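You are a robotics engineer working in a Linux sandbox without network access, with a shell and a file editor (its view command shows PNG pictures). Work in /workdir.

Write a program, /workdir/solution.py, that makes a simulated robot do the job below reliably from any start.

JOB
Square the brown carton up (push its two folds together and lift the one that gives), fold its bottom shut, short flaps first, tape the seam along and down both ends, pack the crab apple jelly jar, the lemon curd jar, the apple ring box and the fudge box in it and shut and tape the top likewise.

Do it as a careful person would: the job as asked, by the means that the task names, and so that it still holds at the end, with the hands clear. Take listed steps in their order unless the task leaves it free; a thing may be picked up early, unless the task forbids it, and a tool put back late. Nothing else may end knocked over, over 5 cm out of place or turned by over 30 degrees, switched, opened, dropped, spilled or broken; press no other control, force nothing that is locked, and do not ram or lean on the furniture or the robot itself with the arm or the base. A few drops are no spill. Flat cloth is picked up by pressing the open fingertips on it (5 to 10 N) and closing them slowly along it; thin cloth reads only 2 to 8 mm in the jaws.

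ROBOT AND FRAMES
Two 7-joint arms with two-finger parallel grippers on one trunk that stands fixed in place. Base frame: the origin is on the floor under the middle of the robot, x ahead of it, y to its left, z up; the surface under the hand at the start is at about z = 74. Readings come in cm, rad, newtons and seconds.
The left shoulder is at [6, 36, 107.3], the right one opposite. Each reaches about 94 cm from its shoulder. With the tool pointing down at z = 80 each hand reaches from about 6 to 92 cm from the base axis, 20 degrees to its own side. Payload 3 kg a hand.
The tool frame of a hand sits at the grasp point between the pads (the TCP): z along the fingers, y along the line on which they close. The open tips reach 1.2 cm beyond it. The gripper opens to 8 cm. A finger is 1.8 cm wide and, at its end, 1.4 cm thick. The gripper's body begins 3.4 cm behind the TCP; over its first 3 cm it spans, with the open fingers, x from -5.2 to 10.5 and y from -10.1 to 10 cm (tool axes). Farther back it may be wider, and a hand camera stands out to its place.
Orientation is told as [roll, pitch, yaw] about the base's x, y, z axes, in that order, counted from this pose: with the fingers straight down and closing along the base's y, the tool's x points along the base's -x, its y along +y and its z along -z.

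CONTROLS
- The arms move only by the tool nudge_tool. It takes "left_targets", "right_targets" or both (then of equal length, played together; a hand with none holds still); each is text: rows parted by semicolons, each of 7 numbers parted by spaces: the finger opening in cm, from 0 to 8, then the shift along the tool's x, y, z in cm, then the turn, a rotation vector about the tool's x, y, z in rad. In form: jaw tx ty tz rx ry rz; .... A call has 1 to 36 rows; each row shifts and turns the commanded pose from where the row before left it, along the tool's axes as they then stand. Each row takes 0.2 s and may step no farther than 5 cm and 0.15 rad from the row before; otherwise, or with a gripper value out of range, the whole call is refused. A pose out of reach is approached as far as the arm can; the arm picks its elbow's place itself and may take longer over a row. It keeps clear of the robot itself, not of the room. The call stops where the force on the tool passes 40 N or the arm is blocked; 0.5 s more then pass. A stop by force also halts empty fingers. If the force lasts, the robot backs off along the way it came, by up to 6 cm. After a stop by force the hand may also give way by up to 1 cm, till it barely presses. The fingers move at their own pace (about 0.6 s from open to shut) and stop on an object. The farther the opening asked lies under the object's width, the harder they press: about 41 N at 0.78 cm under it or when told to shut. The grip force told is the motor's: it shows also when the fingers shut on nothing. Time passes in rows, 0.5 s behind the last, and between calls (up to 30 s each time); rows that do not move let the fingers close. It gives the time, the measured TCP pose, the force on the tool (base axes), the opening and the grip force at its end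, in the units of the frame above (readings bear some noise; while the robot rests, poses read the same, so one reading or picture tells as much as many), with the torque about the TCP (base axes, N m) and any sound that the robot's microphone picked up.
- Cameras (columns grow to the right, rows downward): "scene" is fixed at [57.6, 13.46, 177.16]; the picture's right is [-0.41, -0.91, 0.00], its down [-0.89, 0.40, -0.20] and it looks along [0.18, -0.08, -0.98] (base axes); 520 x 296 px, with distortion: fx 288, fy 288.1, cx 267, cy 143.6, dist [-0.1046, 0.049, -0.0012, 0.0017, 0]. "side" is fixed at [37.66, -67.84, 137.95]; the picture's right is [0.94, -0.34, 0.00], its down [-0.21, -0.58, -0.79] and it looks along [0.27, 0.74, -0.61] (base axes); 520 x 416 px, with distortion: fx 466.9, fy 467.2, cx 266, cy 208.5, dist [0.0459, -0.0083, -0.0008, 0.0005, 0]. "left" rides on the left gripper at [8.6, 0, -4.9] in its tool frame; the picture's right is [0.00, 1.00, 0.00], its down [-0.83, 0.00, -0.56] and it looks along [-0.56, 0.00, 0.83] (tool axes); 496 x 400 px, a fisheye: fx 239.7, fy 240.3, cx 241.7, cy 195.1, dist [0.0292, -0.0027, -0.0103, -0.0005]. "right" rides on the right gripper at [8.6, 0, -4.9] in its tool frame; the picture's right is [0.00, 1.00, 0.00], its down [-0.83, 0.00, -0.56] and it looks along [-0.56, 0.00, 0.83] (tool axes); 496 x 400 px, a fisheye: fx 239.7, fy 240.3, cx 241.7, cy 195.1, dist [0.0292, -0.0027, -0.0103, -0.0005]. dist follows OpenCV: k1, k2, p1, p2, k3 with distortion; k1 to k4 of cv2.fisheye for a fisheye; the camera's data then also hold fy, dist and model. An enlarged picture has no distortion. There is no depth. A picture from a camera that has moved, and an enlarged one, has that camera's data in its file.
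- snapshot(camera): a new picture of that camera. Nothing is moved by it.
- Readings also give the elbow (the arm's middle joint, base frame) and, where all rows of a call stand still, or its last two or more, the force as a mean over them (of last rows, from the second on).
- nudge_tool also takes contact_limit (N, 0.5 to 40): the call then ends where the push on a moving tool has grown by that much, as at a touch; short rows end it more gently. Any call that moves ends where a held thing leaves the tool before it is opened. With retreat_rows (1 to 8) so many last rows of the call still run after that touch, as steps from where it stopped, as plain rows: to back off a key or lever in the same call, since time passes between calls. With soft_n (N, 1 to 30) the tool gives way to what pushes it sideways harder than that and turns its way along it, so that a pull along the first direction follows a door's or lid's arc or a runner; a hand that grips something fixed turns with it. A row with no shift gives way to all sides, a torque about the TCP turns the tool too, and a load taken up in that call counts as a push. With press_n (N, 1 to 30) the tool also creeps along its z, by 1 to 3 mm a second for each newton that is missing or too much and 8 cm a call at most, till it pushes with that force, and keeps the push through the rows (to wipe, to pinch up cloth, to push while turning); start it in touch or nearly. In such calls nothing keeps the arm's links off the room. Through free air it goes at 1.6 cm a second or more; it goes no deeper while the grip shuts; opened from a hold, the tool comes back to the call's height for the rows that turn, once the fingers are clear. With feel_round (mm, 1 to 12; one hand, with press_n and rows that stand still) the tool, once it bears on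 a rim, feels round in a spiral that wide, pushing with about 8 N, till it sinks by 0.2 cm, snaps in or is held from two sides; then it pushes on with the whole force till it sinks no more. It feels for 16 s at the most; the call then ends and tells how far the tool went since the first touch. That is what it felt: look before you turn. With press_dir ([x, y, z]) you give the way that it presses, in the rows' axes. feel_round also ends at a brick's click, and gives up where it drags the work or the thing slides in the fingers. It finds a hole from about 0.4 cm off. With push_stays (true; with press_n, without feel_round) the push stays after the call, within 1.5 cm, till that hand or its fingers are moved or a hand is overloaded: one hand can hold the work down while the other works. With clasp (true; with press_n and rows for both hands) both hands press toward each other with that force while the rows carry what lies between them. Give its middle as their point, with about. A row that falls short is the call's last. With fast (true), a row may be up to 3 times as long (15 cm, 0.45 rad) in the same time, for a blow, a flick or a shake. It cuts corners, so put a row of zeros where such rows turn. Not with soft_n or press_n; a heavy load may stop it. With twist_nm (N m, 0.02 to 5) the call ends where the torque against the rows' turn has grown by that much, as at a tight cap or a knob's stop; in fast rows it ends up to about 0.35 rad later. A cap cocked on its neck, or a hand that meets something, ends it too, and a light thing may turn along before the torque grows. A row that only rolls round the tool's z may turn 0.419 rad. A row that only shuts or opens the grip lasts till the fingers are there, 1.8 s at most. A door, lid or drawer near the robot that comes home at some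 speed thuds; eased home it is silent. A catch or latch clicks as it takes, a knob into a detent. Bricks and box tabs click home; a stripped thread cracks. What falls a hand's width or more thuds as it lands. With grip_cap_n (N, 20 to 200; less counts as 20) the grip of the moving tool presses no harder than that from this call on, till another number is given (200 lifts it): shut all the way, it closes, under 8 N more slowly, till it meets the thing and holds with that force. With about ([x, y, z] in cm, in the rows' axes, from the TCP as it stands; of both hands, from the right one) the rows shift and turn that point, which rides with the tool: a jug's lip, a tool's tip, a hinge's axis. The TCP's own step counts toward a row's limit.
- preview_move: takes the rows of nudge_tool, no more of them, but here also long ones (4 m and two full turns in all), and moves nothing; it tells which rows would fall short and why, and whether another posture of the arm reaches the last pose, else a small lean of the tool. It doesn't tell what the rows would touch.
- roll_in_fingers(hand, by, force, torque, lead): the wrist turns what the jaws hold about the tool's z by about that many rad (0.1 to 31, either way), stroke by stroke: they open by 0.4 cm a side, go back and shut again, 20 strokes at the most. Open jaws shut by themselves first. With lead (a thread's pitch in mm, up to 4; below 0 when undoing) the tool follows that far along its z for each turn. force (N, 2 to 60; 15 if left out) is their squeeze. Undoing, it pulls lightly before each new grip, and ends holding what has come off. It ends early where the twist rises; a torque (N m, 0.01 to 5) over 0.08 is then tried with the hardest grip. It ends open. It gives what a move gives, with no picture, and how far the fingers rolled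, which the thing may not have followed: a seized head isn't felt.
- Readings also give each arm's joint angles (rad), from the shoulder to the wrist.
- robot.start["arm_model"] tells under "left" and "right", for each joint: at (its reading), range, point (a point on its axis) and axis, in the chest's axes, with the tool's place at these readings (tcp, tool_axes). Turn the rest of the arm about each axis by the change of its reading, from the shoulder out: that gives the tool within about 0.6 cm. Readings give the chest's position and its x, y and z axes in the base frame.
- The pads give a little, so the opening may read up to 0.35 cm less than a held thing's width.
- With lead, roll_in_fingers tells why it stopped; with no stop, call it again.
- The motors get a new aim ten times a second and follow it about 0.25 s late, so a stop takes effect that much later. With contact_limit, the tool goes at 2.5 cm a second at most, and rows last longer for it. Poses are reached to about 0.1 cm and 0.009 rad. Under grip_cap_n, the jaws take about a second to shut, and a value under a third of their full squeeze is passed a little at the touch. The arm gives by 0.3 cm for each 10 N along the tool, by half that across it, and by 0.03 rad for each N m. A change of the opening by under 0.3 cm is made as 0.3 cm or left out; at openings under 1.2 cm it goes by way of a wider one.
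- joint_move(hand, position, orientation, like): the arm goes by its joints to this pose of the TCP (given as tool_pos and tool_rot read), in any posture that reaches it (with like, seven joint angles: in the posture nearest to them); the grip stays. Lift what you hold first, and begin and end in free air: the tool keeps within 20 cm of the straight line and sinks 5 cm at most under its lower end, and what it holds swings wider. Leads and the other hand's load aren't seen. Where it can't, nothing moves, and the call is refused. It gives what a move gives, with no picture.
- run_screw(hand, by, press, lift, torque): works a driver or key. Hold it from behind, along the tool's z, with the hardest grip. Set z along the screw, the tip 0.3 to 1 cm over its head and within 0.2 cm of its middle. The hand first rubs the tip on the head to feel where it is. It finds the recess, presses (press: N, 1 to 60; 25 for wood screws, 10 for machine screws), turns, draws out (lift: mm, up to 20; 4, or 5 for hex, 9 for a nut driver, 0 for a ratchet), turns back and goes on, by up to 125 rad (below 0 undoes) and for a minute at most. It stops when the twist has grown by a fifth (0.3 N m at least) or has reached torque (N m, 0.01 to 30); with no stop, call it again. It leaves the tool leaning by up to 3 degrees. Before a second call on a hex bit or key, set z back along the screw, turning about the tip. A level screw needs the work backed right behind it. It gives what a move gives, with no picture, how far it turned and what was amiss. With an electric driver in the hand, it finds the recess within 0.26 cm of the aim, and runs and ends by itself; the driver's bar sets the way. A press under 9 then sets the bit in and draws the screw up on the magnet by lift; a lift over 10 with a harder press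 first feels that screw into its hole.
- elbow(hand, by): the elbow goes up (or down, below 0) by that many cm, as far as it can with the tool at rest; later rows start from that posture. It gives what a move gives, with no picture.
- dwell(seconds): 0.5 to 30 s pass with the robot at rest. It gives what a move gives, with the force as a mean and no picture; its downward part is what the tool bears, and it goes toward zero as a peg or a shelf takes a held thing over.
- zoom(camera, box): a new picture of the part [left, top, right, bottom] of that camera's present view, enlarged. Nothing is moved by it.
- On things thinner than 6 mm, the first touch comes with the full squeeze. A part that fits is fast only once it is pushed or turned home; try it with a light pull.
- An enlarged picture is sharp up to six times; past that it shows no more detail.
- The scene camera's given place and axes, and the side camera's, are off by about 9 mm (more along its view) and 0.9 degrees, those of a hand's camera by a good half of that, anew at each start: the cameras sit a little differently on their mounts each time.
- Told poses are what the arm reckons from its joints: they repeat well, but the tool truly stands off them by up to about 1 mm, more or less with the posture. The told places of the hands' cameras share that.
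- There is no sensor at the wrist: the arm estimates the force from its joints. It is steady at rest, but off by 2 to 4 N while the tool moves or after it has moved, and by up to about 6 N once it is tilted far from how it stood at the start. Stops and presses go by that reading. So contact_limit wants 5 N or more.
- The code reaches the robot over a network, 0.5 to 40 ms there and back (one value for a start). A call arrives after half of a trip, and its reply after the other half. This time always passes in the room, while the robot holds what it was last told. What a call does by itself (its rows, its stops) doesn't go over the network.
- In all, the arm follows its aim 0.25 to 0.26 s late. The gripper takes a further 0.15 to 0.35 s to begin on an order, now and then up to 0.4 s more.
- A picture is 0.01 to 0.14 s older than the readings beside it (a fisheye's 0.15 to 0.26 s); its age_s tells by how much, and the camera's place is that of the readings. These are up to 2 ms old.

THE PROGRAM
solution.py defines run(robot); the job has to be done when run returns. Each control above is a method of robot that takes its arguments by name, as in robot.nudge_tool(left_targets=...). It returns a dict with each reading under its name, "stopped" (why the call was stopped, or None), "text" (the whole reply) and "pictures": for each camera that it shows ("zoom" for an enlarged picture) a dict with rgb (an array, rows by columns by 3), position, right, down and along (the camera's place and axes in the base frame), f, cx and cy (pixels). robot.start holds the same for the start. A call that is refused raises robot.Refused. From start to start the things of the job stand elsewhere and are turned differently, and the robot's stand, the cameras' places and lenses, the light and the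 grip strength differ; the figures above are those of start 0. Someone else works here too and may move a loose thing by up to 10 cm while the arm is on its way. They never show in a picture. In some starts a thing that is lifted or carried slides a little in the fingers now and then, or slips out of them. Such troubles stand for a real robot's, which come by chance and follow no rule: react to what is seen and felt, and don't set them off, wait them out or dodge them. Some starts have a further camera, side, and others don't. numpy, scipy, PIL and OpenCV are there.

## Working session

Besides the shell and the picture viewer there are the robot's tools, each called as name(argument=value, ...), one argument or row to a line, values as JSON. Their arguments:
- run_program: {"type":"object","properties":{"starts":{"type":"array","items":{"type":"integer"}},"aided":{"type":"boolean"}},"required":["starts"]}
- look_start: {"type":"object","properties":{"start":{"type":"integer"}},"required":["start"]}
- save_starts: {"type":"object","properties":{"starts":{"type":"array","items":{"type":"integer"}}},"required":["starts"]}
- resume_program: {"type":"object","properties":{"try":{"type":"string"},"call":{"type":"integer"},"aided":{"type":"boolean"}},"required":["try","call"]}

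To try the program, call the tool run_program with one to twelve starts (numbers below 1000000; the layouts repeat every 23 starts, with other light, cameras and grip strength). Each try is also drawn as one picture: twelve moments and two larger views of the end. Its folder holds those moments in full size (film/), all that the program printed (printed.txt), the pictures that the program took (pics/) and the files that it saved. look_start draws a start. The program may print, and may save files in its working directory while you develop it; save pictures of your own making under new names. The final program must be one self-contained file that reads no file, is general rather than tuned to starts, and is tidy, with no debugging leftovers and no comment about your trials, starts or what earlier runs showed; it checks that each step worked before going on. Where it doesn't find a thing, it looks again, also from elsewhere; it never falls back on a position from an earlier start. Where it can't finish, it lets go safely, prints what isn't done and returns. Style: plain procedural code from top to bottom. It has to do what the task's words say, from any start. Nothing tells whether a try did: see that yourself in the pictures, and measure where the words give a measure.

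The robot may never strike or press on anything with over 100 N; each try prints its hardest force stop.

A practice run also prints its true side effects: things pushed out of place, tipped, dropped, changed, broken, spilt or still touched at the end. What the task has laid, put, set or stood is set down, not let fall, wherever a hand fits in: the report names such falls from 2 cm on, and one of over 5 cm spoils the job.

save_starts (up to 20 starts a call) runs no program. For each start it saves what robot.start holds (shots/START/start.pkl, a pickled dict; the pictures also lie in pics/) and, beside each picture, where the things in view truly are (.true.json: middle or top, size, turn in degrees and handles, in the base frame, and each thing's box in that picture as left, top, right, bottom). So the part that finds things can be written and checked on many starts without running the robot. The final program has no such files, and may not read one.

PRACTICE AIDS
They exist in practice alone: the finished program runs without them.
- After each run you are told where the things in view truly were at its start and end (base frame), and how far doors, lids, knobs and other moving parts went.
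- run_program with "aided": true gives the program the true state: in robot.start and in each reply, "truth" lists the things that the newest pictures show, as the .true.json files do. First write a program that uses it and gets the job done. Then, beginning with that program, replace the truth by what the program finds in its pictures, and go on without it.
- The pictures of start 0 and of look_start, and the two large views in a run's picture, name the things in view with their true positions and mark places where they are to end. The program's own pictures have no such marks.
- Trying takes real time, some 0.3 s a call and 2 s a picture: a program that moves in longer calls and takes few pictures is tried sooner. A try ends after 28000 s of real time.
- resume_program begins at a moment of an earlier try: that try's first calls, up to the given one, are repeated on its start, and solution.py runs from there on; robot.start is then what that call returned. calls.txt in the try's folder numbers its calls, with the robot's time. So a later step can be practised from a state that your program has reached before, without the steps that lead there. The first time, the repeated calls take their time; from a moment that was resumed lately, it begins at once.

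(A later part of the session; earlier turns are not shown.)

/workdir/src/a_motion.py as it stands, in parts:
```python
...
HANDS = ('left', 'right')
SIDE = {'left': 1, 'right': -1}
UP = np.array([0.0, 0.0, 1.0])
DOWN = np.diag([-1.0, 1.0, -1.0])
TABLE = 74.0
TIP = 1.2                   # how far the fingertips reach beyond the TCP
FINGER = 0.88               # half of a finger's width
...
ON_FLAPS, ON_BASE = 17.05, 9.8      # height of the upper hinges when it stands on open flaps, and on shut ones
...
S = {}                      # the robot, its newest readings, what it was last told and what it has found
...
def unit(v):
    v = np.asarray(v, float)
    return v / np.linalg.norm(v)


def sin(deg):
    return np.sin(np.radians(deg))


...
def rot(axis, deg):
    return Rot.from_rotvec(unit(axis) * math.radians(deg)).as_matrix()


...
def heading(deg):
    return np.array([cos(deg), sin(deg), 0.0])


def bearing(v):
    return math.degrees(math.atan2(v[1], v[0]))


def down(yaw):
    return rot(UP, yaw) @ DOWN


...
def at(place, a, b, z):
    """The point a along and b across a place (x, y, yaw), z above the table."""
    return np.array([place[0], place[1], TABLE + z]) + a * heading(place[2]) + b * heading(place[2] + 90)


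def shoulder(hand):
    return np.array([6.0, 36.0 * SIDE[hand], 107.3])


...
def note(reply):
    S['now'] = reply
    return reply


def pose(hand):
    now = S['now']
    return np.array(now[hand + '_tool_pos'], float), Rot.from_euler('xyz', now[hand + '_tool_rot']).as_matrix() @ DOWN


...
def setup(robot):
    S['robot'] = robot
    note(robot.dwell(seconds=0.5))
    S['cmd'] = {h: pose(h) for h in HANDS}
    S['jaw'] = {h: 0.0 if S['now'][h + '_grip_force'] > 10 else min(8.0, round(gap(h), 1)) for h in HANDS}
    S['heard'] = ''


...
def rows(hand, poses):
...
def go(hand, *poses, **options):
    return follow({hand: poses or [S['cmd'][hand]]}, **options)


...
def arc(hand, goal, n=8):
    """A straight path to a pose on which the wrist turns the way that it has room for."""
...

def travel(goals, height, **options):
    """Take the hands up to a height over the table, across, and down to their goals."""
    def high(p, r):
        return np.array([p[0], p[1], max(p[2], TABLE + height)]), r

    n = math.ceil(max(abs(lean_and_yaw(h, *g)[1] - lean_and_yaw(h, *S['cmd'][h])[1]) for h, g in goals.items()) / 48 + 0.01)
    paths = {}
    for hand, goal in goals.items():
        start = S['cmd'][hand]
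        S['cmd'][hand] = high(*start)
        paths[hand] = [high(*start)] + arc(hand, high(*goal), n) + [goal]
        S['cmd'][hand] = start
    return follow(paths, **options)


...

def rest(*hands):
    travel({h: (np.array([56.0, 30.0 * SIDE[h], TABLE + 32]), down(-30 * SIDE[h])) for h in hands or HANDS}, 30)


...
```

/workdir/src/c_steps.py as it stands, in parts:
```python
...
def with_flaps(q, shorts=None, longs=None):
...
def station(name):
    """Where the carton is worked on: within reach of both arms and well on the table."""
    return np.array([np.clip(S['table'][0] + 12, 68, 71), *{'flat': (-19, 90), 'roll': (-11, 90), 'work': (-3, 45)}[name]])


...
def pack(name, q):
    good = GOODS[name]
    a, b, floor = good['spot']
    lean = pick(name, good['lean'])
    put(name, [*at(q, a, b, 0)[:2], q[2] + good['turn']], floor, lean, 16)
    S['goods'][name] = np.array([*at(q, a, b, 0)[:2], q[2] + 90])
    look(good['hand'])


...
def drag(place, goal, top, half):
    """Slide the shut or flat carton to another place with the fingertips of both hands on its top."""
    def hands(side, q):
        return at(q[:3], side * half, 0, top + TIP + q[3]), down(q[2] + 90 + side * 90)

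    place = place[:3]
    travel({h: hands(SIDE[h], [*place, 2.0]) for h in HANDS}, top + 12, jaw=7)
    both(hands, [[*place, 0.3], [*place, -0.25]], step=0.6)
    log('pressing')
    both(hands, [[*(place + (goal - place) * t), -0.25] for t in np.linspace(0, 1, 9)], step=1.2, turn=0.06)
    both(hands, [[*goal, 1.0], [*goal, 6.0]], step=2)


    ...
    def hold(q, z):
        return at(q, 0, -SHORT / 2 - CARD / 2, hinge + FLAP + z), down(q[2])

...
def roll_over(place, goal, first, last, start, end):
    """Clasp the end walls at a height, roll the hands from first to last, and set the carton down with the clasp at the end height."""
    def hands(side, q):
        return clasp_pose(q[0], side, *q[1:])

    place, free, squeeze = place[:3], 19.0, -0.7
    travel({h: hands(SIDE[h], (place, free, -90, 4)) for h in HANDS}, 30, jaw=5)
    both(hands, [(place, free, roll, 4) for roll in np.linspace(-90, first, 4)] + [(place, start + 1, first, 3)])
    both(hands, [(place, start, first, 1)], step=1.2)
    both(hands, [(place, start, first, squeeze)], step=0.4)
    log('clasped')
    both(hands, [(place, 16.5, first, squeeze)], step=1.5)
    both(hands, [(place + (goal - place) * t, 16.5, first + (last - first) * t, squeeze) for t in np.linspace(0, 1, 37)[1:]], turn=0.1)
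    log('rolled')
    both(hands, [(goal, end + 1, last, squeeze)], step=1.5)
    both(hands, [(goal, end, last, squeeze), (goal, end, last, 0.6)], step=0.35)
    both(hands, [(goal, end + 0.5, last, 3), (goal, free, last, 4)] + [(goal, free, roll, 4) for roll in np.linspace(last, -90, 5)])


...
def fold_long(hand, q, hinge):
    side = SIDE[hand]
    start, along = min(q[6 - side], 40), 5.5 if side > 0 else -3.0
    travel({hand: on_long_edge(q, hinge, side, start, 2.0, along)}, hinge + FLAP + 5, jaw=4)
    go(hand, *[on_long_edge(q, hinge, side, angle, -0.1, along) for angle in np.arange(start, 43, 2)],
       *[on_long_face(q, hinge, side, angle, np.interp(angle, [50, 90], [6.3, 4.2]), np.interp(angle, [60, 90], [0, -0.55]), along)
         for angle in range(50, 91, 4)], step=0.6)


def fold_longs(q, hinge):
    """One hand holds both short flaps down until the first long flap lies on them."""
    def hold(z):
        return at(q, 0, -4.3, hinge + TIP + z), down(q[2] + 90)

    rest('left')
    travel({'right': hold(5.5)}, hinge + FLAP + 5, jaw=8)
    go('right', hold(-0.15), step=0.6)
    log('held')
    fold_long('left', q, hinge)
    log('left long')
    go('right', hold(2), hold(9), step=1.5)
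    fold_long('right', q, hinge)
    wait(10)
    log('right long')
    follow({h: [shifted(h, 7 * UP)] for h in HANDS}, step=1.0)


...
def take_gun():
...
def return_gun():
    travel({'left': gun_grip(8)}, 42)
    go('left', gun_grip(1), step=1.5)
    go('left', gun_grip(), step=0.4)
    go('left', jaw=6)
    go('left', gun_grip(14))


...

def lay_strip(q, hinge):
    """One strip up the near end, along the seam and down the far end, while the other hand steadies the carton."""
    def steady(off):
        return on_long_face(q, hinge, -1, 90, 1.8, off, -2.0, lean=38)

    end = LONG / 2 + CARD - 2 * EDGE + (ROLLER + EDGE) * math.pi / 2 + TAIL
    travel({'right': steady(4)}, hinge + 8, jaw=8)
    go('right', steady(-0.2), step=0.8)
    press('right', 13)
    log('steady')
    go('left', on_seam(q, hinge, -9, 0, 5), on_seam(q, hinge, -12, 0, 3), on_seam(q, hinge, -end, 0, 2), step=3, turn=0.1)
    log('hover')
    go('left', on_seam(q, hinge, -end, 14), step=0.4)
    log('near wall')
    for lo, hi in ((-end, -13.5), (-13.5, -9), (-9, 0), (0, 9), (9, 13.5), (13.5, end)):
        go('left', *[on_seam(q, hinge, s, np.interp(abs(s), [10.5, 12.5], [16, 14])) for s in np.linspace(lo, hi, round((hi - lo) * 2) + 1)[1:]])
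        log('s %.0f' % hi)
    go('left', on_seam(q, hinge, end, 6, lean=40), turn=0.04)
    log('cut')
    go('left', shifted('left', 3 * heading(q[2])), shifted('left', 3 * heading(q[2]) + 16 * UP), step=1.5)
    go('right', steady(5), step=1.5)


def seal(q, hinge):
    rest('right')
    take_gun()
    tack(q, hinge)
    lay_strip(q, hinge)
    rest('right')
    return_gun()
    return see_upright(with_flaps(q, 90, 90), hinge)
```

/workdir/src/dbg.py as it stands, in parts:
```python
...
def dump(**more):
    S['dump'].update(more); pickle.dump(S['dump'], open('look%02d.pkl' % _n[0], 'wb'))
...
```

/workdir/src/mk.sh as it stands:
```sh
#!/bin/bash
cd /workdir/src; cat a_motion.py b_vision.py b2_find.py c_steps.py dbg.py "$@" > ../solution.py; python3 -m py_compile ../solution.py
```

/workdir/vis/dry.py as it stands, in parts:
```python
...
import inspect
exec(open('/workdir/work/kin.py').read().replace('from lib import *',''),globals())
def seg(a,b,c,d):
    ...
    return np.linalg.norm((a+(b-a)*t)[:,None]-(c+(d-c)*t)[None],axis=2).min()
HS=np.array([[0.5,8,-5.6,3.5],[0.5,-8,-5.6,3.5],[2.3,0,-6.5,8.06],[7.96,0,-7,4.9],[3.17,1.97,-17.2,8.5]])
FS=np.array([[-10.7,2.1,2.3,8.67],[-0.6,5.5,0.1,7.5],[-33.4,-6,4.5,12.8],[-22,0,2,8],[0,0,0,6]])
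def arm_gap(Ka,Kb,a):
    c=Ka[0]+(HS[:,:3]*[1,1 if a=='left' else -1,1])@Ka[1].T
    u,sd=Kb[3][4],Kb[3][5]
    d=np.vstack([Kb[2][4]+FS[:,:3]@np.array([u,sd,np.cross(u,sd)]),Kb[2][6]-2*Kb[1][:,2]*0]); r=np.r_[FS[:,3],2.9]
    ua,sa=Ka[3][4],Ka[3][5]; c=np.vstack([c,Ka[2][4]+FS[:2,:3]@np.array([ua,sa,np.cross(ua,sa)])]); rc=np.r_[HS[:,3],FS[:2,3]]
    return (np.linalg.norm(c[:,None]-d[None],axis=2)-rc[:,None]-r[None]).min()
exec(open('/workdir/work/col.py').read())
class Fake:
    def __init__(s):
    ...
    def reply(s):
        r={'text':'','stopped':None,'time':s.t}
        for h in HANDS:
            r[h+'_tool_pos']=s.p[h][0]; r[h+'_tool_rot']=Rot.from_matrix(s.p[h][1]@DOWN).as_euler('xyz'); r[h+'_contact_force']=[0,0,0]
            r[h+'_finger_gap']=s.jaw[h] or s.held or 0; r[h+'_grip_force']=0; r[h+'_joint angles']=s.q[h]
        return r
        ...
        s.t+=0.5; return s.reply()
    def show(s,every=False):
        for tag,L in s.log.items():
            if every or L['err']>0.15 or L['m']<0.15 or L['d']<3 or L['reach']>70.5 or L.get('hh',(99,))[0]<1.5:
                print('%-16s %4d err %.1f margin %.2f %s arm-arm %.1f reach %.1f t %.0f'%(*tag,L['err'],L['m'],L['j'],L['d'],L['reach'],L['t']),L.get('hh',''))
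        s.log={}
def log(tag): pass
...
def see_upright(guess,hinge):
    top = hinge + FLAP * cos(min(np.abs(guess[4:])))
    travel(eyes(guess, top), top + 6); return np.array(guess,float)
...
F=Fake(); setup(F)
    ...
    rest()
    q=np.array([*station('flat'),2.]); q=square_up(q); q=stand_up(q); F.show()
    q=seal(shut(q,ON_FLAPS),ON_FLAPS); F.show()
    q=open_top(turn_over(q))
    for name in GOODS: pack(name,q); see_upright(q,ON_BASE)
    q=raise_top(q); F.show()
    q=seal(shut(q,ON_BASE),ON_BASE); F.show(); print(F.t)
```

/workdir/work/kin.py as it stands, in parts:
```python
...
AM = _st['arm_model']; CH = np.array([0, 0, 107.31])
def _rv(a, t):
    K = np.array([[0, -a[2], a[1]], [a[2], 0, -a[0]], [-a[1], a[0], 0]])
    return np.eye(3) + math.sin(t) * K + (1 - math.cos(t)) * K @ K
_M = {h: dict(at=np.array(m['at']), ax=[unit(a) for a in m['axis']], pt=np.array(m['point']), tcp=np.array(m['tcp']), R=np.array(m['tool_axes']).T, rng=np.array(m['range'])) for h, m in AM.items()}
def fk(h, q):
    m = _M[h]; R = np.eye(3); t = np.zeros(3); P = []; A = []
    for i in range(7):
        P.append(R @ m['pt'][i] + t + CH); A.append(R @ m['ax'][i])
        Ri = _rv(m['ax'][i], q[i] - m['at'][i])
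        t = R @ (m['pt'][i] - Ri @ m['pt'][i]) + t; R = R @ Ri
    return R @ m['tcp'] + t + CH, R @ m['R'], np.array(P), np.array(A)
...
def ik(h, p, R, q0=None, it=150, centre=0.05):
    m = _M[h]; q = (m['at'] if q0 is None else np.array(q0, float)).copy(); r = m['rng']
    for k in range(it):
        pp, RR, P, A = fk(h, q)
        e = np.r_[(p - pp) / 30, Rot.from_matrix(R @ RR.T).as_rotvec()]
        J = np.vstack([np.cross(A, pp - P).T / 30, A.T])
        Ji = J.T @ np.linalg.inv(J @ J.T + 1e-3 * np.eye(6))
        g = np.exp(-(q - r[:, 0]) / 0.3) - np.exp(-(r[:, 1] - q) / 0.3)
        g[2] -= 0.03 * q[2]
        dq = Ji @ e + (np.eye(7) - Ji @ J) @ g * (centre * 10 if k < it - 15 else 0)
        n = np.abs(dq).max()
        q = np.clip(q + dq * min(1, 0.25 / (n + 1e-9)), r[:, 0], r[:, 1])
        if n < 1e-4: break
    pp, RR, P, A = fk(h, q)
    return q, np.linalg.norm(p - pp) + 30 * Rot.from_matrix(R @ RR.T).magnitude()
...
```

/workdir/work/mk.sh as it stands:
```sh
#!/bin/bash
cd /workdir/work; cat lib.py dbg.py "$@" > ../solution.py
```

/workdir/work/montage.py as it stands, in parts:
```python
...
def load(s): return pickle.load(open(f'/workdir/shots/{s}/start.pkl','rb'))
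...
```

```bash
cd /workdir; python3 - <<'EOF'
s=open('work/kin.py').read()
s=s.replace("g[2] -= 0.03 * q[2]","g[2] -= Q3W * (q[2] - Q3[h])").replace("def _rv(","Q3 = {'left': 0.0, 'right': 0.0}; Q3W = 0.03\ndef _rv(")
open('work/kin.py','w').write(s)
s=open('vis/dry.py').read()
a=s.index('HS=np'); b=s.index("exec(open('/workdir/work/col.py')")
s=s[:a]+'''HS=np.array([[0.5,8,-5.6,3.5],[0.5,-8,-5.6,3.5],[2.3,0,-6.5,8.06],[7.96,0,-7,4.9],[3.17,1.97,-17.2,8.5]])
FS=np.array([[-10.7,2.1,2.3,8.67],[-0.6,5.5,0.1,7.5],[-22,0,2,7.5],[0,0,0,6]])
def arm_gap(Ka,Kb,a):
    c=Ka[0]+(HS[:,:3]*[1,1 if a=='left' else -1,1])@Ka[1].T
    u,sd=unit(Kb[2][4]-Kb[2][3]),Kb[3][5]
    sd=unit(sd-u*(sd@u))
    d=np.vstack([Kb[2][4]+FS[:,:3]@np.array([u,sd,np.cross(u,sd)]),Kb[2][6]]); r=np.r_[FS[:,3],2.9]
    D=np.linalg.norm(c[:,None]-d[None],axis=2)-HS[:,3,None]-r[None]
    return round(float(D.min()),1),a[0]+'%d-%d'%np.unravel_index(D.argmin(),D.shape)
'''+s[b:]
s=s.replace("d=99,","d=(99,''),").replace("L['d']<3","L['d'][0]<3").replace("arm-arm %.1f","arm-arm %s")
s=s.replace("    rest()\n","    Q3.update(left=float(sys.argv[2]),right=float(sys.argv[3])); Q3W=0.6\n    rest()\n")
open('vis/dry.py','w').write(s)
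EOF
cd vis; python3 -c "
exec(open('dry.py').read().split('class Fake')[0])
for h in HANDS: print(_M[h]['ax'], _M[h]['rng'].tolist())
"; python3 dry.py 71 0.2 0 | cut -c1-120 > /tmp/a.txt & python3 /workdir/vis/dry.py 71 1 1 | cut -c1-120 > /tmp/b.txt; wait; head -32 /tmp/a.txt; echo; cat /tmp/b.txt
```

```text
[array([ 0.,  0., -1.]), array([0.14, 0.99, 0.  ]), array([ 0.2 , -0.03, -0.98]), array([0.23, 0.97, 0.02]), array([-0.8 ,  0.18,  0.57]), array([0.22, 0.98, 0.  ]), array([-0., -0.,  1.])] [[-2.86234, 2.86234], [-1.72788, 1.72788], [-2.86234, 2.86234], [0.10472, 3.03687], [-2.86234, 2.86234], [-0.57596, 3.12414], [-3.64774, 2.07694]]
[array([0., 0., 1.]), array([-0.22,  0.98,  0.  ]), array([0.12, 0.03, 0.99]), array([-0.32,  0.95,  0.01]), array([ 0.81,  0.28, -0.51]), array([-0.32,  0.95,  0.  ]), array([ 0.,  0., -1.])] [[-2.86234, 2.86234], [-1.72788, 1.72788], [-2.86234, 2.86234], [0.10472, 3.03687], [-2.86234, 2.86234], [-0.57596, 3.12414], [-3.64774, 2.07694]]
fold_shorts       886 err 0.0 margin 0.28 l7 arm-arm (5.5, 'r4-3') reach 67.5 t 6 (-1.0, 'body', 'body')
fold_shorts       889 err 0.0 margin 0.38 l7 arm-arm (5.6, 'r4-3') reach 64.6 t 2 (-0.98, 'body', 'body')
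rest              225 err 0.9 margin 0.35 r4 arm-arm (21.5, 'l1-1') reach 71.9 t 7 
fold_long         914 err 0.0 margin 0.63 r4 arm-arm (-0.8, 'l1-1') reach 71.3 t 3 (3.15, 'dark', 'bump')
fold_long         915 err 0.0 margin 0.75 r4 arm-arm (0.3, 'l1-1') reach 70.6 t 15 (-1.07, 'dark', 'bump')
lay_strip        1098 err 0.0 margin 0.51 r4 arm-arm (17.5, 'l1-1') reach 71.7 t 3 
lay_strip        1099 err 0.0 margin 0.61 r4 arm-arm (17.8, 'l2-1') reach 71.4 t 1 
lay_strip        1100 err 0.0 margin 0.64 r2 arm-arm (18.0, 'l2-1') reach 71.1 t 2 
lay_strip        1102 err 0.0 margin 0.14 l6 arm-arm (-1.4, 'l2-2') reach 65.4 t 4 (10.49, 'f1', 'body')
lay_strip        1104 err 0.0 margin 0.14 l6 arm-arm (1.9, 'l2-2') reach 52.3 t 2 (8.81, 'f1', 'body')
lay_strip        1107 err 0.0 margin 0.16 l6 arm-arm (0.1, 'l2-0') reach 68.5 t 14 (7.8, 'f1', 'bump')
lay_strip        1112 err 0.0 margin 0.56 r4 arm-arm (21.1, 'l1-1') reach 71.6 t 1 
drag              751 err 0.0 margin 0.53 l4 arm-arm (6.9, 'r4-3') reach 71.7 t 2 (2.73, 'bump', 'bump')
splay             970 err 0.0 margin 0.72 l2 arm-arm (3.6, 'l4-1') reach 70.7 t 5 (0.87, 'bump', 'bump')
splay             974 err 0.0 margin 0.69 l2 arm-arm (6.6, 'l4-1') reach 70.7 t 1 (7.73, 'bump', 'bump')
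pick              671 err 0.0 margin 0.66 r2 arm-arm (30.3, 'l2-4') reach 70.9 t 12 
put               698 err 0.0 margin 0.74 r2 arm-arm (3.5, 'r2-3') reach 70.3 t 19 (-1.33, 'body', 'f2')
put               699 err 0.0 margin 0.69 l2 arm-arm (2.6, 'r2-3') reach 70.1 t 5 (-0.24, 'body', 'f2')
put               703 err 0.0 margin 0.61 l2 arm-arm (2.6, 'r2-3') reach 70.5 t 7 (-1.33, 'body', 'f2')
?                   0 err 0.0 margin 0.76 l4 arm-arm (4.2, 'r2-3') reach 70.5 t 10 (-1.33, 'body', 'f2')
raise_flaps       994 err 0.0 margin 0.61 l2 arm-arm (8.2, 'l4-1') reach 70.9 t 5 (7.41, 'bump', 'bump')
raise_flaps       995 err 0.0 margin 0.37 l4 arm-arm (5.5, 'l4-1') reach 71.9 t 9 (10.26, 'bump', 'bump')
raise_flaps       996 err 0.1 margin 0.42 l4 arm-arm (6.7, 'l4-1') reach 71.9 t 3 (10.26, 'bump', 'bump')
raise_flaps       997 err 0.0 margin 0.69 l2 arm-arm (6.8, 'l4-1') reach 70.8 t 1 (10.98, 'bump', 'bump')
fold_shorts       886 err 0.0 margin 0.28 l7 arm-arm (5.8, 'r4-3') reach 67.9 t 6 (-1.03, 'body', 'body')
fold_shorts       889 err 0.0 margin 0.41 l7 arm-arm (5.8, 'r4-3') reach 64.9 t 2 (-1.08, 'body', 'body')
rest              225 err 0.8 margin 0.35 r4 arm-arm (20.2, 'l1-1') reach 71.9 t 8 (15.51, 'f2', 'body')
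fold_long         914 err 0.0 margin 0.73 r4 arm-arm (0.4, 'l1-1') reach 70.7 t 3 (4.59, 'dark', 'bump')
fold_long         915 err 0.0 margin 0.69 l6 arm-arm (0.3, 'l1-1') reach 70.3 t 17 (-1.04, 'dark', 'bump')
lay_strip        1098 err 0.0 margin 0.61 r2 arm-arm (16.9, 'l1-1') reach 71.1 t 3 
lay_strip        1099 err 0.0 margin 0.55 r2 arm-arm (17.1, 'l2-1') reach 71.1 t 1 
lay_strip        1100 err 0.0 margin 0.55 r2 arm-arm (17.5, 'l2-1') reach 71.1 t 2 

roll_over         846 err 0.0 margin 0.12 r7 arm-arm (35.5, 'l2-4') reach 64.9 t 5 
fold_shorts       886 err 0.0 margin 0.50 l7 arm-arm (6.1, 'r0-4') reach 68.0 t 6 (-1.0, 'body', 'body')
fold_shorts       889 err 0.0 margin 0.60 l2 arm-arm (6.1, 'r0-4') reach 65.3 t 2 (-0.98, 'body', 'body')
rest              225 err 136.8 margin 0.00 r4 arm-arm (10.3, 'l3-1') reach 71.8 t 7 
fold_long         914 err 0.0 margin 0.63 r4 arm-arm (2.1, 'l1-1') reach 71.3 t 3 (3.15, 'dark', 'bump')
fold_long         915 err 0.0 margin 0.62 r2 arm-arm (2.3, 'l1-1') reach 70.6 t 15 (-1.07, 'dark', 'bump')
lay_strip        1098 err 0.0 margin 0.52 r2 arm-arm (19.6, 'l2-1') reach 71.7 t 3 
lay_strip        1099 err 0.0 margin 0.50 r2 arm-arm (19.7, 'l2-1') reach 71.3 t 1 
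lay_strip        1100 err 0.0 margin 0.50 r2 arm-arm (20.1, 'l2-1') reach 71.0 t 2 
lay_strip        1102 err 0.0 margin 0.03 l6 arm-arm (1.8, 'l2-0') reach 64.6 t 4 (10.49, 'f1', 'body')
lay_strip        1104 err 0.0 margin 0.04 l6 arm-arm (4.0, 'l2-0') reach 54.4 t 2 (8.81, 'f1', 'body')
lay_strip        1107 err 0.0 margin 0.07 l6 arm-arm (2.2, 'l2-0') reach 67.9 t 14 (7.8, 'f1', 'bump')
lay_strip        1112 err 0.0 margin 0.51 r2 arm-arm (22.9, 'l1-1') reach 71.5 t 1 
seal             1122 err 204.7 margin 0.00 r2 arm-arm (24.2, 'r0-2') reach 70.8 t 3 
drag              751 err 154.8 margin 0.00 r1 arm-arm (99, '') reach 71.8 t 2 
drag              752 err 149.7 margin 0.00 r1 arm-arm (99, '') reach 70.8 t 1 
drag              754 err 173.3 margin 0.00 r1 arm-arm (97.6, 'l1-2') reach 70.8 t 3 
drag              755 err 174.4 margin 0.00 r1 arm-arm (97.6, 'l1-2') reach 70.8 t 1 
turn_over         864 err 174.3 margin 0.00 r1 arm-arm (97.7, 'l1-2') reach 70.8 t 2 
roll_over         836 err 183.6 margin 0.00 r1 arm-arm (99, '') reach 70.8 t 4 
roll_over         837 err 182.9 margin 0.00 r1 arm-arm (99, '') reach 70.8 t 2 
roll_over         838 err 174.5 margin 0.00 r1 arm-arm (99, '') reach 70.8 t 0 
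roll_over         839 err 174.6 margin 0.00 r1 arm-arm (99, '') reach 70.8 t 1 
roll_over         841 err 173.7 margin 0.00 r1 arm-arm (99, '') reach 70.8 t 1 
roll_over         842 err 216.3 margin 0.00 r1 arm-arm (98.8, 'l3-2') reach 70.8 t 7 
roll_over         844 err 216.3 margin 0.00 r1 arm-arm (99, '') reach 70.8 t 1 
roll_over         845 err 216.6 margin 0.00 r1 arm-arm (99, '') reach 70.8 t 1 
roll_over         846 err 218.3 margin 0.00 r1 arm-arm (99, '') reach 70.8 t 4 
turn_over         866 err 187.3 margin 0.00 r1 arm-arm (99, '') reach 70.8 t 3 
carry_by_flap     764 err 181.6 margin 0.00 r1 arm-arm (99, '') reach 70.8 t 2 
carry_by_flap     765 err 181.1 margin 0.00 r1 arm-arm (99, '') reach 70.8 t 1 
carry_by_flap     766 err 180.6 margin 0.00 r1 arm-arm (99, '') reach 70.8 t 0 
carry_by_flap     767 err 180.7 margin 0.00 r1 arm-arm (99, '') reach 70.8 t 4 
carry_by_flap     768 err 158.2 margin 0.00 r1 arm-arm (99, '') reach 70.8 t 0 
carry_by_flap     769 err 158.2 margin 0.00 r1 arm-arm (99, '') reach 70.8 t 0 
carry_by_flap     770 err 159.2 margin 0.00 r1 arm-arm (99, '') reach 70.8 t 0 
bring_to_work     852 err 159.4 margin 0.00 r1 arm-arm (99, '') reach 70.8 t 2 
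splay             970 err 200.5 margin 0.00 r1 arm-arm (94.0, 'l1-2') reach 71.0 t 5 
splay             971 err 204.5 margin 0.00 r1 arm-arm (91.8, 'l1-2') reach 70.8 t 11 
splay             973 err 204.4 margin 0.00 r1 arm-arm (91.8, 'l1-2') reach 70.8 t 3 
splay             974 err 204.5 margin 0.00 r1 arm-arm (91.8, 'l1-2') reach 71.0 t 1 
open_top         1006 err 204.7 margin 0.00 r1 arm-arm (91.8, 'l1-2') reach 70.8 t 3 
pick              671 err 168.9 margin 0.00 r1 arm-arm (99, '') reach 70.8 t 12 
pick              679 err 165.9 margin 0.00 r1 arm-arm (99, '') reach 70.8 t 1 
pick              680 err 165.5 margin 0.00 r1 arm-arm (99, '') reach 70.8 t 3 
pick              681 err 164.5 margin 0.00 r1 arm-arm (99, '') reach 70.8 t 1 
pick              682 err 164.7 margin 0.00 r1 arm-arm (99, '') reach 70.8 t 2 
put               698 err 191.1 margin 0.00 r1 arm-arm (95.5, 'l1-2') reach 70.8 t 19 
put               699 err 190.7 margin 0.00 r1 arm-arm (95.5, 'l1-2') reach 70.8 t 5 
put               700 err 189.7 margin 0.00 r1 arm-arm (95.7, 'l1-2') reach 70.8 t 11 
put               702 err 189.3 margin 0.00 r1 arm-arm (96.3, 'l1-2') reach 70.8 t 1 
put               703 err 191.3 margin 0.00 r1 arm-arm (95.5, 'l1-2') reach 70.8 t 7 
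?                   0 err 191.4 margin 0.00 r1 arm-arm (95.6, 'l1-2') reach 70.8 t 10 
raise_flaps       994 err 206.6 margin 0.00 r1 arm-arm (88.6, 'l4-2') reach 71.1 t 5 
raise_flaps       995 err 205.1 margin 0.00 r1 arm-arm (88.9, 'l4-2') reach 71.9 t 9 
raise_flaps       996 err 202.9 margin 0.00 r1 arm-arm (91.4, 'l1-2') reach 71.9 t 3 
raise_flaps       997 err 203.6 margin 0.00 r1 arm-arm (91.3, 'l1-2') reach 71.0 t 1 
raise_top        1016 err 203.8 margin 0.00 r1 arm-arm (91.3, 'l1-2') reach 70.8 t 3 
fold_shorts       885 err 186.8 margin 0.00 r1 arm-arm (99, '') reach 70.8 t 4 
fold_shorts       886 err 191.7 margin 0.00 r1 arm-arm (99, '') reach 70.8 t 6 
fold_shorts       889 err 191.7 margin 0.00 r1 arm-arm (99, '') reach 70.8 t 2 
fold_shorts       890 err 190.3 margin 0.00 r1 arm-arm (99, '') reach 70.8 t 1 
shut              941 err 190.4 margin 0.00 r1 arm-arm (99, '') reach 70.8 t 4 
rest              225 err 200.5 margin 0.00 r1 arm-arm (97.0, 'l1-2') reach 70.8 t 8 
fold_longs        926 err 199.9 margin 0.00 r1 arm-arm (97.0, 'l1-2') reach 70.8 t 3 
fold_longs        927 err 199.0 margin 0.00 r1 arm-arm (97.0, 'l1-2') reach 70.8 t 2 
fold_long         914 err 201.6 margin 0.00 r1 arm-arm (95.8, 'l1-2') reach 70.8 t 3 
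fold_long         915 err 201.0 margin 0.00 r1 arm-arm (96.3, 'l1-2') reach 70.8 t 17 
fold_longs        931 err 199.6 margin 0.00 r1 arm-arm (99, '') reach 70.8 t 1 
fold_longs        935 err 196.6 margin 0.00 r1 arm-arm (99, '') reach 70.8 t 1 
shut              946 err 196.9 margin 0.00 r1 arm-arm (99, '') reach 70.8 t 3 
tack             1075 err 142.6 margin 0.00 r1 arm-arm (99, '') reach 70.8 t 2 
tack             1076 err 142.1 margin 0.00 r1 arm-arm (99, '') reach 70.8 t 2 
tack             1077 err 141.4 margin 0.00 r1 arm-arm (99, '') reach 70.8 t 0 
tack             1078 err 141.4 margin 0.00 r1 arm-arm (99, '') reach 70.8 t 1 
tack             1088 err 142.3 margin 0.00 r1 arm-arm (99, '') reach 70.8 t 1 
lay_strip        1098 err 198.5 margin 0.00 r1 arm-arm (99, '') reach 70.8 t 3 
lay_strip        1099 err 198.4 margin 0.00 r1 arm-arm (99, '') reach 70.8 t 1 
lay_strip        1100 err 198.4 margin 0.00 r1 arm-arm (99, '') reach 70.8 t 2 
lay_strip        1102 err 2.6 margin 0.00 l6 arm-arm (74.6, 'l4-2') reach 63.2 t 4 
lay_strip        1104 err 2.5 margin 0.00 l6 arm-arm (75.0, 'l4-2') reach 53.5 t 2 
lay_strip        1107 err 1.6 margin 0.00 l6 arm-arm (77.7, 'l4-2') reach 68.5 t 14 
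lay_strip        1112 err 198.7 margin 0.00 r1 arm-arm (99, '') reach 70.8 t 1 
seal             1122 err 144.9 margin 0.00 r1 arm-arm (99, '') reach 70.8 t 3 
637.8000000000058
```

```bash
cd /workdir; python3 - <<'EOF'
s=open('src/a_motion.py').read()
s=s.replace('''def travel(goals, height, **options):
    """Take the hands up to a height over the table, across, and down to their goals."""
    def high(p, r):
        return np.array([p[0], p[1], max(p[2], TABLE + height)]), r
''','''def within_reach(hand, p, r):
    """The pose, drawn toward the shoulder by as much as the arm is too short for it."""
    out = p - 20.7 * r[:, 2] - shoulder(hand)
    wrist = math.hypot(out @ r[:, 2], np.linalg.norm(np.cross(out, r[:, 2])) - 8.5)
    return p - max(0.0, wrist - 70.5) * 1.1 * heading(bearing(out)), r


def travel(goals, height, **options):
    """Take the hands up to a height over the table, across, and down to their goals."""
    def high(p, r):
        return np.array([p[0], p[1], max(p[2], TABLE + height)]), r
''')
s=s.replace("paths[hand] = [high(*start)] + arc(hand, high(*goal), n) + [goal]","paths[hand] = [within_reach(hand, *via) for via in [high(*start)] + arc(hand, high(*goal), n)] + [goal]")
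open('src/a_motion.py','w').write(s)
s=open('vis/dry.py').read()
s=s.replace("    sd=unit(sd-u*(sd@u))\n","    sd=unit(sd-u*(sd@u)); w=np.cross(u,sd); sd=sd*(1 if a=='left' else -1)\n").replace("np.array([u,sd,np.cross(u,sd)])","np.array([u,sd,w])")
s=s.replace("    def show(s,every=False):","""    def brief(s,tag=''):
        G={}
        for (f,_),L in s.log.items():
            g=G.setdefault(f,dict(err=0,m=(9,''),d=(99,''),reach=0,hh=(99,)))
            g.update(err=max(g['err'],L['err']),m=min(g['m'],(round(float(L['m']),2),L['j'])),d=min(g['d'],L['d']),reach=max(g['reach'],L['reach']),hh=min(g['hh'],L.get('hh',(99,))))
        for f,g in G.items():
            if g['err']>0.15 or g['m'][0]<0.2 or g['d'][0]<4 or g['reach']>70.8 or g['hh'][0]<1.5: print(tag,f,'err %.1f reach %.1f'%(g['err'],g['reach']),g['m'],g['d'],g['hh'])
        s.log={}
    def show(s,every=False):""")
open('vis/dry.py','w').write(s)
s=open('src/c_steps.py').read()
s=s.replace("start, along = min(q[6 - side], 40), 5.5 if side > 0 else -3.0","start, along = min(q[6 - side], 40), P['al' if side > 0 else 'ar']")
s=s.replace("return at(q, 0, -4.3, hinge + TIP + z), down(q[2] + 90)","r = rot(heading(q[2]), P['hl']) @ down(q[2] + 90)\n        return at(q, 0, P['hb'], hinge + z + FINGER * sin(P['hl'])) - TIP * r[:, 2], r")
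open('src/c_steps.py','w').write(s)
EOF
cat > vis/t8.py <<'EOF'
exec(open('/workdir/vis/dry.py').read().split("if __name__")[0])
Q3W=0.6
S['table']=(59,-70,69); S['gun']=np.array([75.4,38.2,5])
for st,q3,P in [((68,-3,45),1.0,dict(al=5.5,ar=-3,hl=0,hb=-4.3)),((68,-3,45),1.0,dict(al=0,ar=0,hl=10,hb=-3.2)),((68,-3,45),1.0,dict(al=3,ar=0,hl=10,hb=-3.2)),
   ((68,-3,45),1.4,dict(al=3,ar=0,hl=10,hb=-3.2)),((68,-1,40),1.2,dict(al=2,ar=0,hl=15,hb=-2.8)),((68,1,36),1.2,dict(al=0,ar=0,hl=15,hb=-2.8))]:
    Q3.update(left=0.2,right=q3); rest(); F.log={}
    q=with_flaps(st,68,0); fold_longs(q,ON_FLAPS); seal(q,ON_FLAPS); print(st,q3,P); F.brief('  ')
EOF
cd vis; python3 t8.py
```

```text
(68, -3, 45) 1.0 {'al': 5.5, 'ar': -3, 'hl': 0, 'hb': -4.3}
   fold_long err 0.0 reach 68.5 (0.71, 'l6') (2.6, 'l1-1') (-1.07, 'dark', 'bump')
   lay_strip err 0.0 reach 68.8 (0.1, 'l6') (3.2, 'l2-0') (7.8, 'f1', 'bump')
(68, -3, 45) 1.0 {'al': 0, 'ar': 0, 'hl': 10, 'hb': -3.2}
   fold_longs err 0.0 reach 68.8 (0.64, 'r2') (5.3, 'l2-4') (1.28, 'dark', 'dark')
   fold_long err 0.0 reach 70.5 (0.63, 'r2') (2.1, 'l2-1') (1.19, 'dark', 'dark')
   lay_strip err 0.0 reach 68.8 (0.1, 'l6') (3.2, 'l2-0') (7.81, 'f1', 'bump')
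(68, -3, 45) 1.0 {'al': 3, 'ar': 0, 'hl': 10, 'hb': -3.2}
   fold_longs err 0.0 reach 68.8 (0.64, 'r2') (5.6, 'l2-4') (1.28, 'dark', 'dark')
   fold_long err 0.0 reach 70.5 (0.63, 'r2') (3.4, 'l1-1') (0.97, 'dark', 'bump')
   lay_strip err 0.0 reach 68.8 (0.1, 'l6') (3.2, 'l2-0') (7.81, 'f1', 'bump')
(68, -3, 45) 1.4 {'al': 3, 'ar': 0, 'hl': 10, 'hb': -3.2}
   fold_longs err 0.0 reach 69.6 (0.36, 'r2') (2.0, 'l4-1') (1.28, 'dark', 'dark')
   fold_long err 0.0 reach 70.9 (0.35, 'r2') (-2.7, 'l2-1') (0.98, 'dark', 'bump')
   lay_strip err 0.0 reach 69.6 (0.1, 'l6') (-8.4, 'l2-2') (7.81, 'f1', 'bump')
(68, -1, 40) 1.2 {'al': 2, 'ar': 0, 'hl': 15, 'hb': -2.8}
   fold_longs err 0.0 reach 68.0 (0.58, 'r2') (5.9, 'l2-4') (1.4, 'dark', 'dark')
   fold_long err 0.0 reach 70.0 (0.57, 'r2') (4.0, 'l2-4') (1.45, 'f2', 'dark')
   lay_strip err 0.1 reach 68.4 (0.18, 'l5') (5.1, 'l2-1') (7.81, 'f1', 'bump')
(68, 1, 36) 1.2 {'al': 0, 'ar': 0, 'hl': 15, 'hb': -2.8}
   fold_longs err 0.0 reach 67.5 (0.6, 'r2') (5.7, 'l2-4') (1.4, 'dark', 'dark')
   fold_long err 0.0 reach 69.3 (0.58, 'r2') (3.9, 'l2-4') (1.47, 'dark', 'dark')
   lay_strip err 0.0 reach 70.2 (0.1, 'l5') (5.5, 'l2-1') (7.82, 'f1', 'bump')
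```

```bash
cd /workdir; python3 - <<'EOF'
s=open('src/a_motion.py').read()
s=s.replace('''def rest(*hands):
    travel({h: (np.array([56.0, 30.0 * SIDE[h], TABLE + 32]), down(-30 * SIDE[h])) for h in hands or HANDS}, 30)
''','''def rest(*hands, swing=0.1):
    """Take hands out of the way. With more swing an arm keeps its elbow out from here on, which leaves room for the other."""
    goals = {h: (np.array([56.0, 30.0 * SIDE[h], TABLE + 32]), down(-30 * SIDE[h])) for h in hands or HANDS}
    travel(goals, 30)
    for hand, (p, r) in goals.items():
        if abs(S['now'][hand + '_joint angles'][2] - swing) > 0.25:
            note(S['robot'].joint_move(hand=hand, position=p.tolist(), orientation=Rot.from_matrix(r @ DOWN).as_euler('xyz').tolist(),
                                       like=[0.07 - swing, -0.15, swing, 2.2, 0.15 * swing, 1.05, -0.5]))
            S['cmd'][hand] = pose(hand)
''')
open('src/a_motion.py','w').write(s)
s=open('src/c_steps.py').read()
s=s.replace("P['al' if side > 0 else 'ar']","2.0 if side > 0 else 0.0").replace("P['hl']","12").replace("P['hb']","-3.1")
s=s.replace("np.clip(S['table'][0] + 12, 68, 71)","np.clip(S['table'][0] + 9.5, 67.5, 71)").replace("'work': (-3, 45)","'work': (-1, 40)")
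s=s.replace("""    rest('left')
    travel({'right': hold(5.5)}""","""    rest('left')
    rest('right', swing=1.2)
    travel({'right': hold(5.5)}""")
s=s.replace("""    rest('right')
    take_gun()""","""    rest('left')
    rest('right', swing=1.2)
    take_gun()""")
s=s.replace("""    lay_strip(q, hinge)
    rest('right')
    return_gun()
""","""    lay_strip(q, hinge)
    rest('right')
    return_gun()
    rest('left')
""")
s=s.replace("""    a, b, floor = good['spot']
    lean = pick""","""    a, b, floor = good['spot']
    rest()
    lean = pick""")
s=s.replace("""    place = place[:3]
    travel({'right': hold(place, 3)}""","""    place = place[:3]
    rest('left')
    travel({'right': hold(place, 3)}""")
open('src/c_steps.py','w').write(s)
s=open('vis/dry.py').read()
s=s.replace("    def brief(","""    def joint_move(s,hand,position,orientation,like):
        Q3[hand]=like[2]; s.q[hand],e=ik(hand,*s.p[hand],like,it=25); s.t+=2; return s.reply()
    def brief(""").replace("F.show()","F.brief()").replace("Q3.update(left=float(sys.argv[2]),right=float(sys.argv[3])); Q3W=0.6","Q3W=0.4").replace("(X-12,","(X-9.5,")
s=s.replace("; see_upright(q,ON_BASE)\n","\n    see_upright(q,ON_BASE)\n")
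open('vis/dry.py','w').write(s)
EOF
cd vis; python3 dry.py 68.5
```

```text
 fold_shorts err 0.0 reach 67.3 (0.17, 'l7') (-1.3, 'r4-1') (-1.0, 'body', 'body')
 fold_longs err 0.0 reach 68.5 (0.6, 'r2') (5.6, 'l2-4') (1.37, 'dark', 'dark')
 fold_long err 0.0 reach 70.3 (0.59, 'r2') (3.8, 'l2-4') (1.32, 'f2', 'dark')
 drag err 0.0 reach 69.4 (0.82, 'r4') (-1.0, 'r4-1') (2.71, 'bump', 'bump')
 splay err 0.0 reach 68.4 (0.69, 'l2') (-1.8, 'r4-1') (0.87, 'bump', 'bump')
 fold_shorts err 0.0 reach 67.1 (0.18, 'l7') (-1.0, 'r4-1') (-1.07, 'body', 'body')
 fold_longs err 0.0 reach 67.8 (0.51, 'r2') (5.6, 'l2-4') (1.36, 'dark', 'dark')
 fold_long err 0.0 reach 69.8 (0.5, 'r2') (3.8, 'l2-4') (1.36, 'dark', 'dark')
 lay_strip err 0.0 reach 69.2 (0.17, 'l5') (4.7, 'l2-1') (7.8, 'f1', 'bump')
674.1000000000123
```

```bash
cd /workdir; cat > src/t8.py <<'EOF'


def run(robot):
    setup(robot)
    for sw in (1.2, 0.1, 1.2):
        rest(swing=sw)
        print(sw, S['now']['time'], [np.round(S['now'][h + '_joint angles'], 2).tolist() for h in HANDS], S['now']['text'][:100].replace('\n', '|'))
    go('right', (np.array([74., -12, 100]), down(135)) if 0 else arc('right', (np.array([74., -12, 100]), down(100)))[-1])
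    print(np.round(S['now']['right_joint angles'], 2), S['now']['right_elbow'])
    rest()
    travel({'left': (np.array([74., 6, 100]), down(-135))}, 30)
    rng = np.random.default_rng(1); out = []
    for k in range(300):
        c = [np.array([74, 6, 104.]), np.array([68, 8, 120.]), np.array([52, 15, 123.])][k % 3]
        d = heading(-rng.uniform(70, 170)) * rng.uniform(4, 24) + UP * rng.uniform(-14, 10)
        r = rot(heading(-rng.uniform(150, 260)), -rng.uniform(0, 50)) @ down(-rng.uniform(-150, 30))
        t = S['robot'].preview_move(right_targets=rows('right', [(c + d, r)]))['text']
        out.append((c + d, r, t))
    pickle.dump((out, {h: S['now'][h + '_joint angles'] for h in HANDS}), open('probe.pkl', 'wb'))
EOF
src/mk.sh t8.py
```

```text
(no output)
```

run_program(
  starts=[24],
  aided=true,
)

```text
start 24: the program ran to its end; ended at 48 s after 315 calls; force stops 0; side effects: none; picture: runs/059_start24/film.png
truly, at the start (base frame, cm): brown carton middle [70.0, 3.7, 74.2], turned -77.0 degrees; crab apple jelly jar middle [73.1, 24.5, 77.1], turned -38.0 degrees; brown carton inside top [65.9, 2.7, 81.8], turned -77.0 degrees; lemon curd jar middle [84.3, -23.4, 77.1], turned 99.0 degrees; apple ring box middle [90.6, 13.6, 77.0], turned -57.0 degrees; fudge box middle [76.0, -29.7, 76.0], turned -94.0 degrees; brown carton back bottom flap middle [65.0, -12.9, 75.1], turned to 0.0 degrees (shut 90.0, open 0.0); brown carton left bottom flap middle [61.2, 4.7, 74.8], turned to 0.0 degrees (shut 90.0, open 0.0); brown carton right bottom flap middle [66.1, -15.7, 74.4], turned to -0.0 degrees (shut 90.0, open 0.0); brown carton front bottom flap middle [61.6, 1.7, 74.2], turned to 0.0 degrees (shut 90.0, open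 0.0); brown carton left wall middle [69.3, 6.6, 74.8], turned to 2.0 degrees (shut 90.0, open 0.0); brown carton back wall middle [73.4, -10.9, 75.1], turned to 178.0 degrees (shut 90.0, open 0.0); brown carton right wall middle [74.1, -13.9, 74.4], turned to 2.0 degrees (shut 90.0, open 0.0); brown carton left top flap middle [77.3, 8.5, 74.8], turned to 0.0 degrees (shut 90.0, open 0.0); brown carton front top flap middle [78.4, 5.7, 74.2], turned to 0.0 degrees (shut 90.0, open 0.0); brown carton back top flap middle [81.8, -8.9, 75.1], turned to 0.0 degrees (shut 90.0, open 0.0)
truly, at the end (base frame, cm): brown carton middle [70.0, 3.7, 74.2], turned -77.0 degrees; crab apple jelly jar middle [73.1, 24.5, 77.1], turned -38.0 degrees; brown carton inside top [65.9, 2.7, 81.8], turned -77.0 degrees; lemon curd jar middle [84.3, -23.4, 77.1], turned 99.0 degrees; apple ring box middle [90.6, 13.6, 77.0], turned -57.0 degrees; fudge box middle [76.0, -29.7, 76.0], turned -94.0 degrees; brown carton left top flap middle [77.3, 8.5, 74.8], turned to 0.0 degrees (shut 90.0, open 0.0); brown carton left wall middle [69.3, 6.6, 74.8], turned to 2.0 degrees (shut 90.0, open 0.0); brown carton front top flap middle [78.4, 5.7, 74.2], turned to 0.0 degrees (shut 90.0, open 0.0); brown carton left bottom flap middle [61.2, 4.7, 74.8], turned to 0.0 degrees (shut 90.0, open 0.0); brown carton front bottom flap middle [61.6, 1.7, 74.2], turned to 0.0 degrees (shut 90.0, open 0.0); brown carton back top flap middle [81.8, -8.9, 75.1], turned to 0.0 degrees (shut 90.0, open 0.0); brown carton back wall middle [73.4, -10.9, 75.1], turned to 178.0 degrees (shut 90.0, open 0.0); brown carton right wall middle [74.1, -13.9, 74.4], turned to 2.0 degrees (shut 90.0, open 0.0); brown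 carton back bottom flap middle [65.0, -12.9, 75.1], turned to 0.0 degrees (shut 90.0, open 0.0); brown carton right bottom flap middle [66.1, -15.7, 74.4], turned to -0.0 degrees (shut 90.0, open 0.0)
truly, parts that move: brown carton back bottom flap turns from 90 (shut) to 0 (open) degrees: 0 at the start, 0 to 0 on the way, 0 at the end; brown carton left bottom flap turns from 90 (shut) to 0 (open) degrees: 0 at the start, 0 to 0 on the way, 0 at the end; brown carton right bottom flap turns from 90 (shut) to 0 (open) degrees: -0 at the start, -0 to -0 on the way, -0 at the end; brown carton front bottom flap turns from 90 (shut) to 0 (open) degrees: 0 at the start, 0 to 0 on the way, 0 at the end; brown carton left wall turns from 90 (shut) to 0 (open) degrees: 2 at the start, 2 to 2 on the way, 2 at the end; brown carton back wall turns from 90 (shut) to 0 (open) degrees: 178 at the start, 178 to 178 on the way, 178 at the end; brown carton right wall turns from 90 (shut) to 0 (open) degrees: 2 at the start, 2 to 2 on the way, 2 at the end; brown carton left top flap turns from 90 (shut) to 0 (open) degrees: 0 at the start, 0 to 0 on the way, 0 at the end
1.2 8.8 [[-1.03, -0.26, 1.1, 2.23, 0.27, 1.05, -0.61], [-1.03, -0.27, 1.09, 2.23, 0.28, 1.05, -0.61]] time: 8.8|left_tool_pos: [56.05, 30.0, 106.0]|left_tool_rot: [0.0, 0.0, -0.526]|left_contact_force: 
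0.1 14.6 [[-0.06, -0.12, 0.18, 2.24, 0.03, 1.02, -0.43], [-0.08, -0.12, 0.19, 2.24, 0.03, 1.02, -0.42]] time: 14.6|left_tool_pos: [55.98, 30.01, 106.01]|left_tool_rot: [-0.003, -0.005, -0.522]|left_contac
1.2 20.4 [[-1.03, -0.27, 1.1, 2.23, 0.27, 1.05, -0.61], [-1.03, -0.27, 1.1, 2.23, 0.28, 1.05, -0.61]] time: 20.4|left_tool_pos: [56.04, 29.97, 105.97]|left_tool_rot: [0.003, 0.0, -0.524]|left_contact_fo
[-0.31  0.85  0.97  1.34 -0.7   1.31 -1.06] [33.6, -37.59, 124.57]
```

```bash
cd /workdir; cat > vis/t7.py <<'EOF'
exec(open('/workdir/vis/dry.py').read().split("class Fake")[0])
import re
for run,mv,st in (('058','left','right'),('059','right','left')):
    out,J=pickle.load(open(f'/workdir/runs/{run}_start24/probe.pkl','rb'))
    Kb=fk(st,np.array(J[st])); p0,r0,_,_=fk(mv,np.array(J[mv]))
    for flip in (1,-1):
      for hf in (1,-1):
        FS0,HS0=FS.copy(),HS.copy(); FS[:,1]*=flip; HS[:,1]*=hf
        okd,bd=[],[]
        for p,r,t in out:
            m=re.search(r'short by ([\d.]+) cm',t)
            if m:
                if 'other arm' not in t: continue
                f=1-float(m[1])/np.linalg.norm(p-p0); rv=Rot.from_matrix(r0.T@r).as_rotvec(); p=p0+(p-p0)*f; r=r0@Rot.from_rotvec(rv*f).as_matrix()
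            (bd if m else okd).append(arm_gap((p,r),Kb,mv)[0])
        print(run,flip,hf,len(okd),np.percentile(okd,[0,5,10]),len(bd),np.percentile(bd,[0,5,25,50,75,95,100]))
        FS[:],HS[:]=FS0,HS0
EOF
cd vis; python3 t7.py
```

```text
058 1 1 201 [-1.1 -0.3  0.4] 219 [-1.4 -0.7 -0.2  0.   0.3  1.6  4.1]
058 1 -1 201 [-2.9 -0.5  0.1] 219 [-3.8  -1.2  -0.3   0.    0.3   1.61  4.1 ]
058 -1 1 201 [-1.   1.2  2.5] 219 [-1.4  2.   4.1  5.9  6.7  7.2  9.1]
058 -1 -1 201 [-1.   1.6  2.7] 219 [-1.4  1.9  4.1  5.8  6.7  7.2  9.1]
059 1 1 164 [-1.8  -0.2   0.63] 134 [-2.   -1.03 -0.47 -0.1   0.3   1.13  2.2 ]
059 1 -1 164 [-2.4  -0.39  0.53] 134 [-4.5  -1.47 -0.6  -0.1   0.3   1.13  3.1 ]
059 -1 1 164 [-1.8   2.15  3.  ] 134 [-0.6   1.5   3.8   5.75  6.7   7.13  8.5 ]
059 -1 -1 164 [-1.8   2.6   3.26] 134 [-0.6  1.5  3.8  5.7  6.7  7.2  8.5]
```

```bash
cd /workdir; python3 - <<'EOF'
s=open('src/a_motion.py').read()
s=s.replace("def rest(*hands, swing=0.1):","def rest(*hands, swing=1.2):")
open('src/a_motion.py','w').write(s)
s=open('src/c_steps.py').read()
s=s.replace("""    rest('left')
    rest('right', swing=1.2)
    travel({'right': hold(5.5)}""","""    rest()
    travel({'right': hold(5.5)}""")
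s=s.replace("""    rest('left')
    rest('right', swing=1.2)
    take_gun()""","""    rest('left', swing=0.1)
    rest('right')
    take_gun()""")
s=s.replace("""    place = place[:3]
    rest('left')
    travel({'right': hold(place, 3)}""","""    place = place[:3]
    rest()
    travel({'right': hold(place, 3)}""")
s=s.replace("""    place, free, squeeze = place[:3], 19.0, -0.7
""","""    place, free, squeeze = place[:3], 19.0, -0.7
    rest(swing=0.1)
""")
open('src/c_steps.py','w').write(s)
s=open('vis/dry.py').read()
s=s.replace("Q3[hand]=like[2];","Q3[hand]=min(like[2],0.97);").replace("Q3W=0.4\n    rest()","Q3W=0.4\n    rest(swing=0.1)").replace("g['d'][0]<4","g['d'][0]<4.5")
open('vis/dry.py','w').write(s)
EOF
cd vis; python3 dry.py 68.5
```

```text
 fold_shorts err 0.0 reach 67.7 (0.39, 'l7') (1.0, 'r4-1') (-1.0, 'body', 'body')
 fold_longs err 0.0 reach 68.4 (0.68, 'r2') (5.6, 'l2-4') (1.37, 'dark', 'dark')
 fold_long err 0.0 reach 70.3 (0.67, 'r2') (3.8, 'l2-4') (1.32, 'f2', 'dark')
 drag err 0.0 reach 69.7 (0.7, 'l2') (1.2, 'r4-1') (2.71, 'bump', 'bump')
 splay err 0.0 reach 69.0 (0.52, 'l2') (0.8, 'r4-1') (0.86, 'bump', 'bump')
 fold_shorts err 0.0 reach 67.6 (0.38, 'l7') (1.2, 'r4-1') (-1.08, 'body', 'body')
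 fold_longs err 0.0 reach 67.7 (0.59, 'r2') (5.7, 'l2-4') (1.37, 'dark', 'dark')
 fold_long err 0.0 reach 69.7 (0.57, 'r2') (3.9, 'l2-4') (1.37, 'dark', 'dark')
 lay_strip err 0.0 reach 69.2 (0.16, 'l5') (4.3, 'l2-1') (7.8, 'f1', 'bump')
691.9000000000135
```

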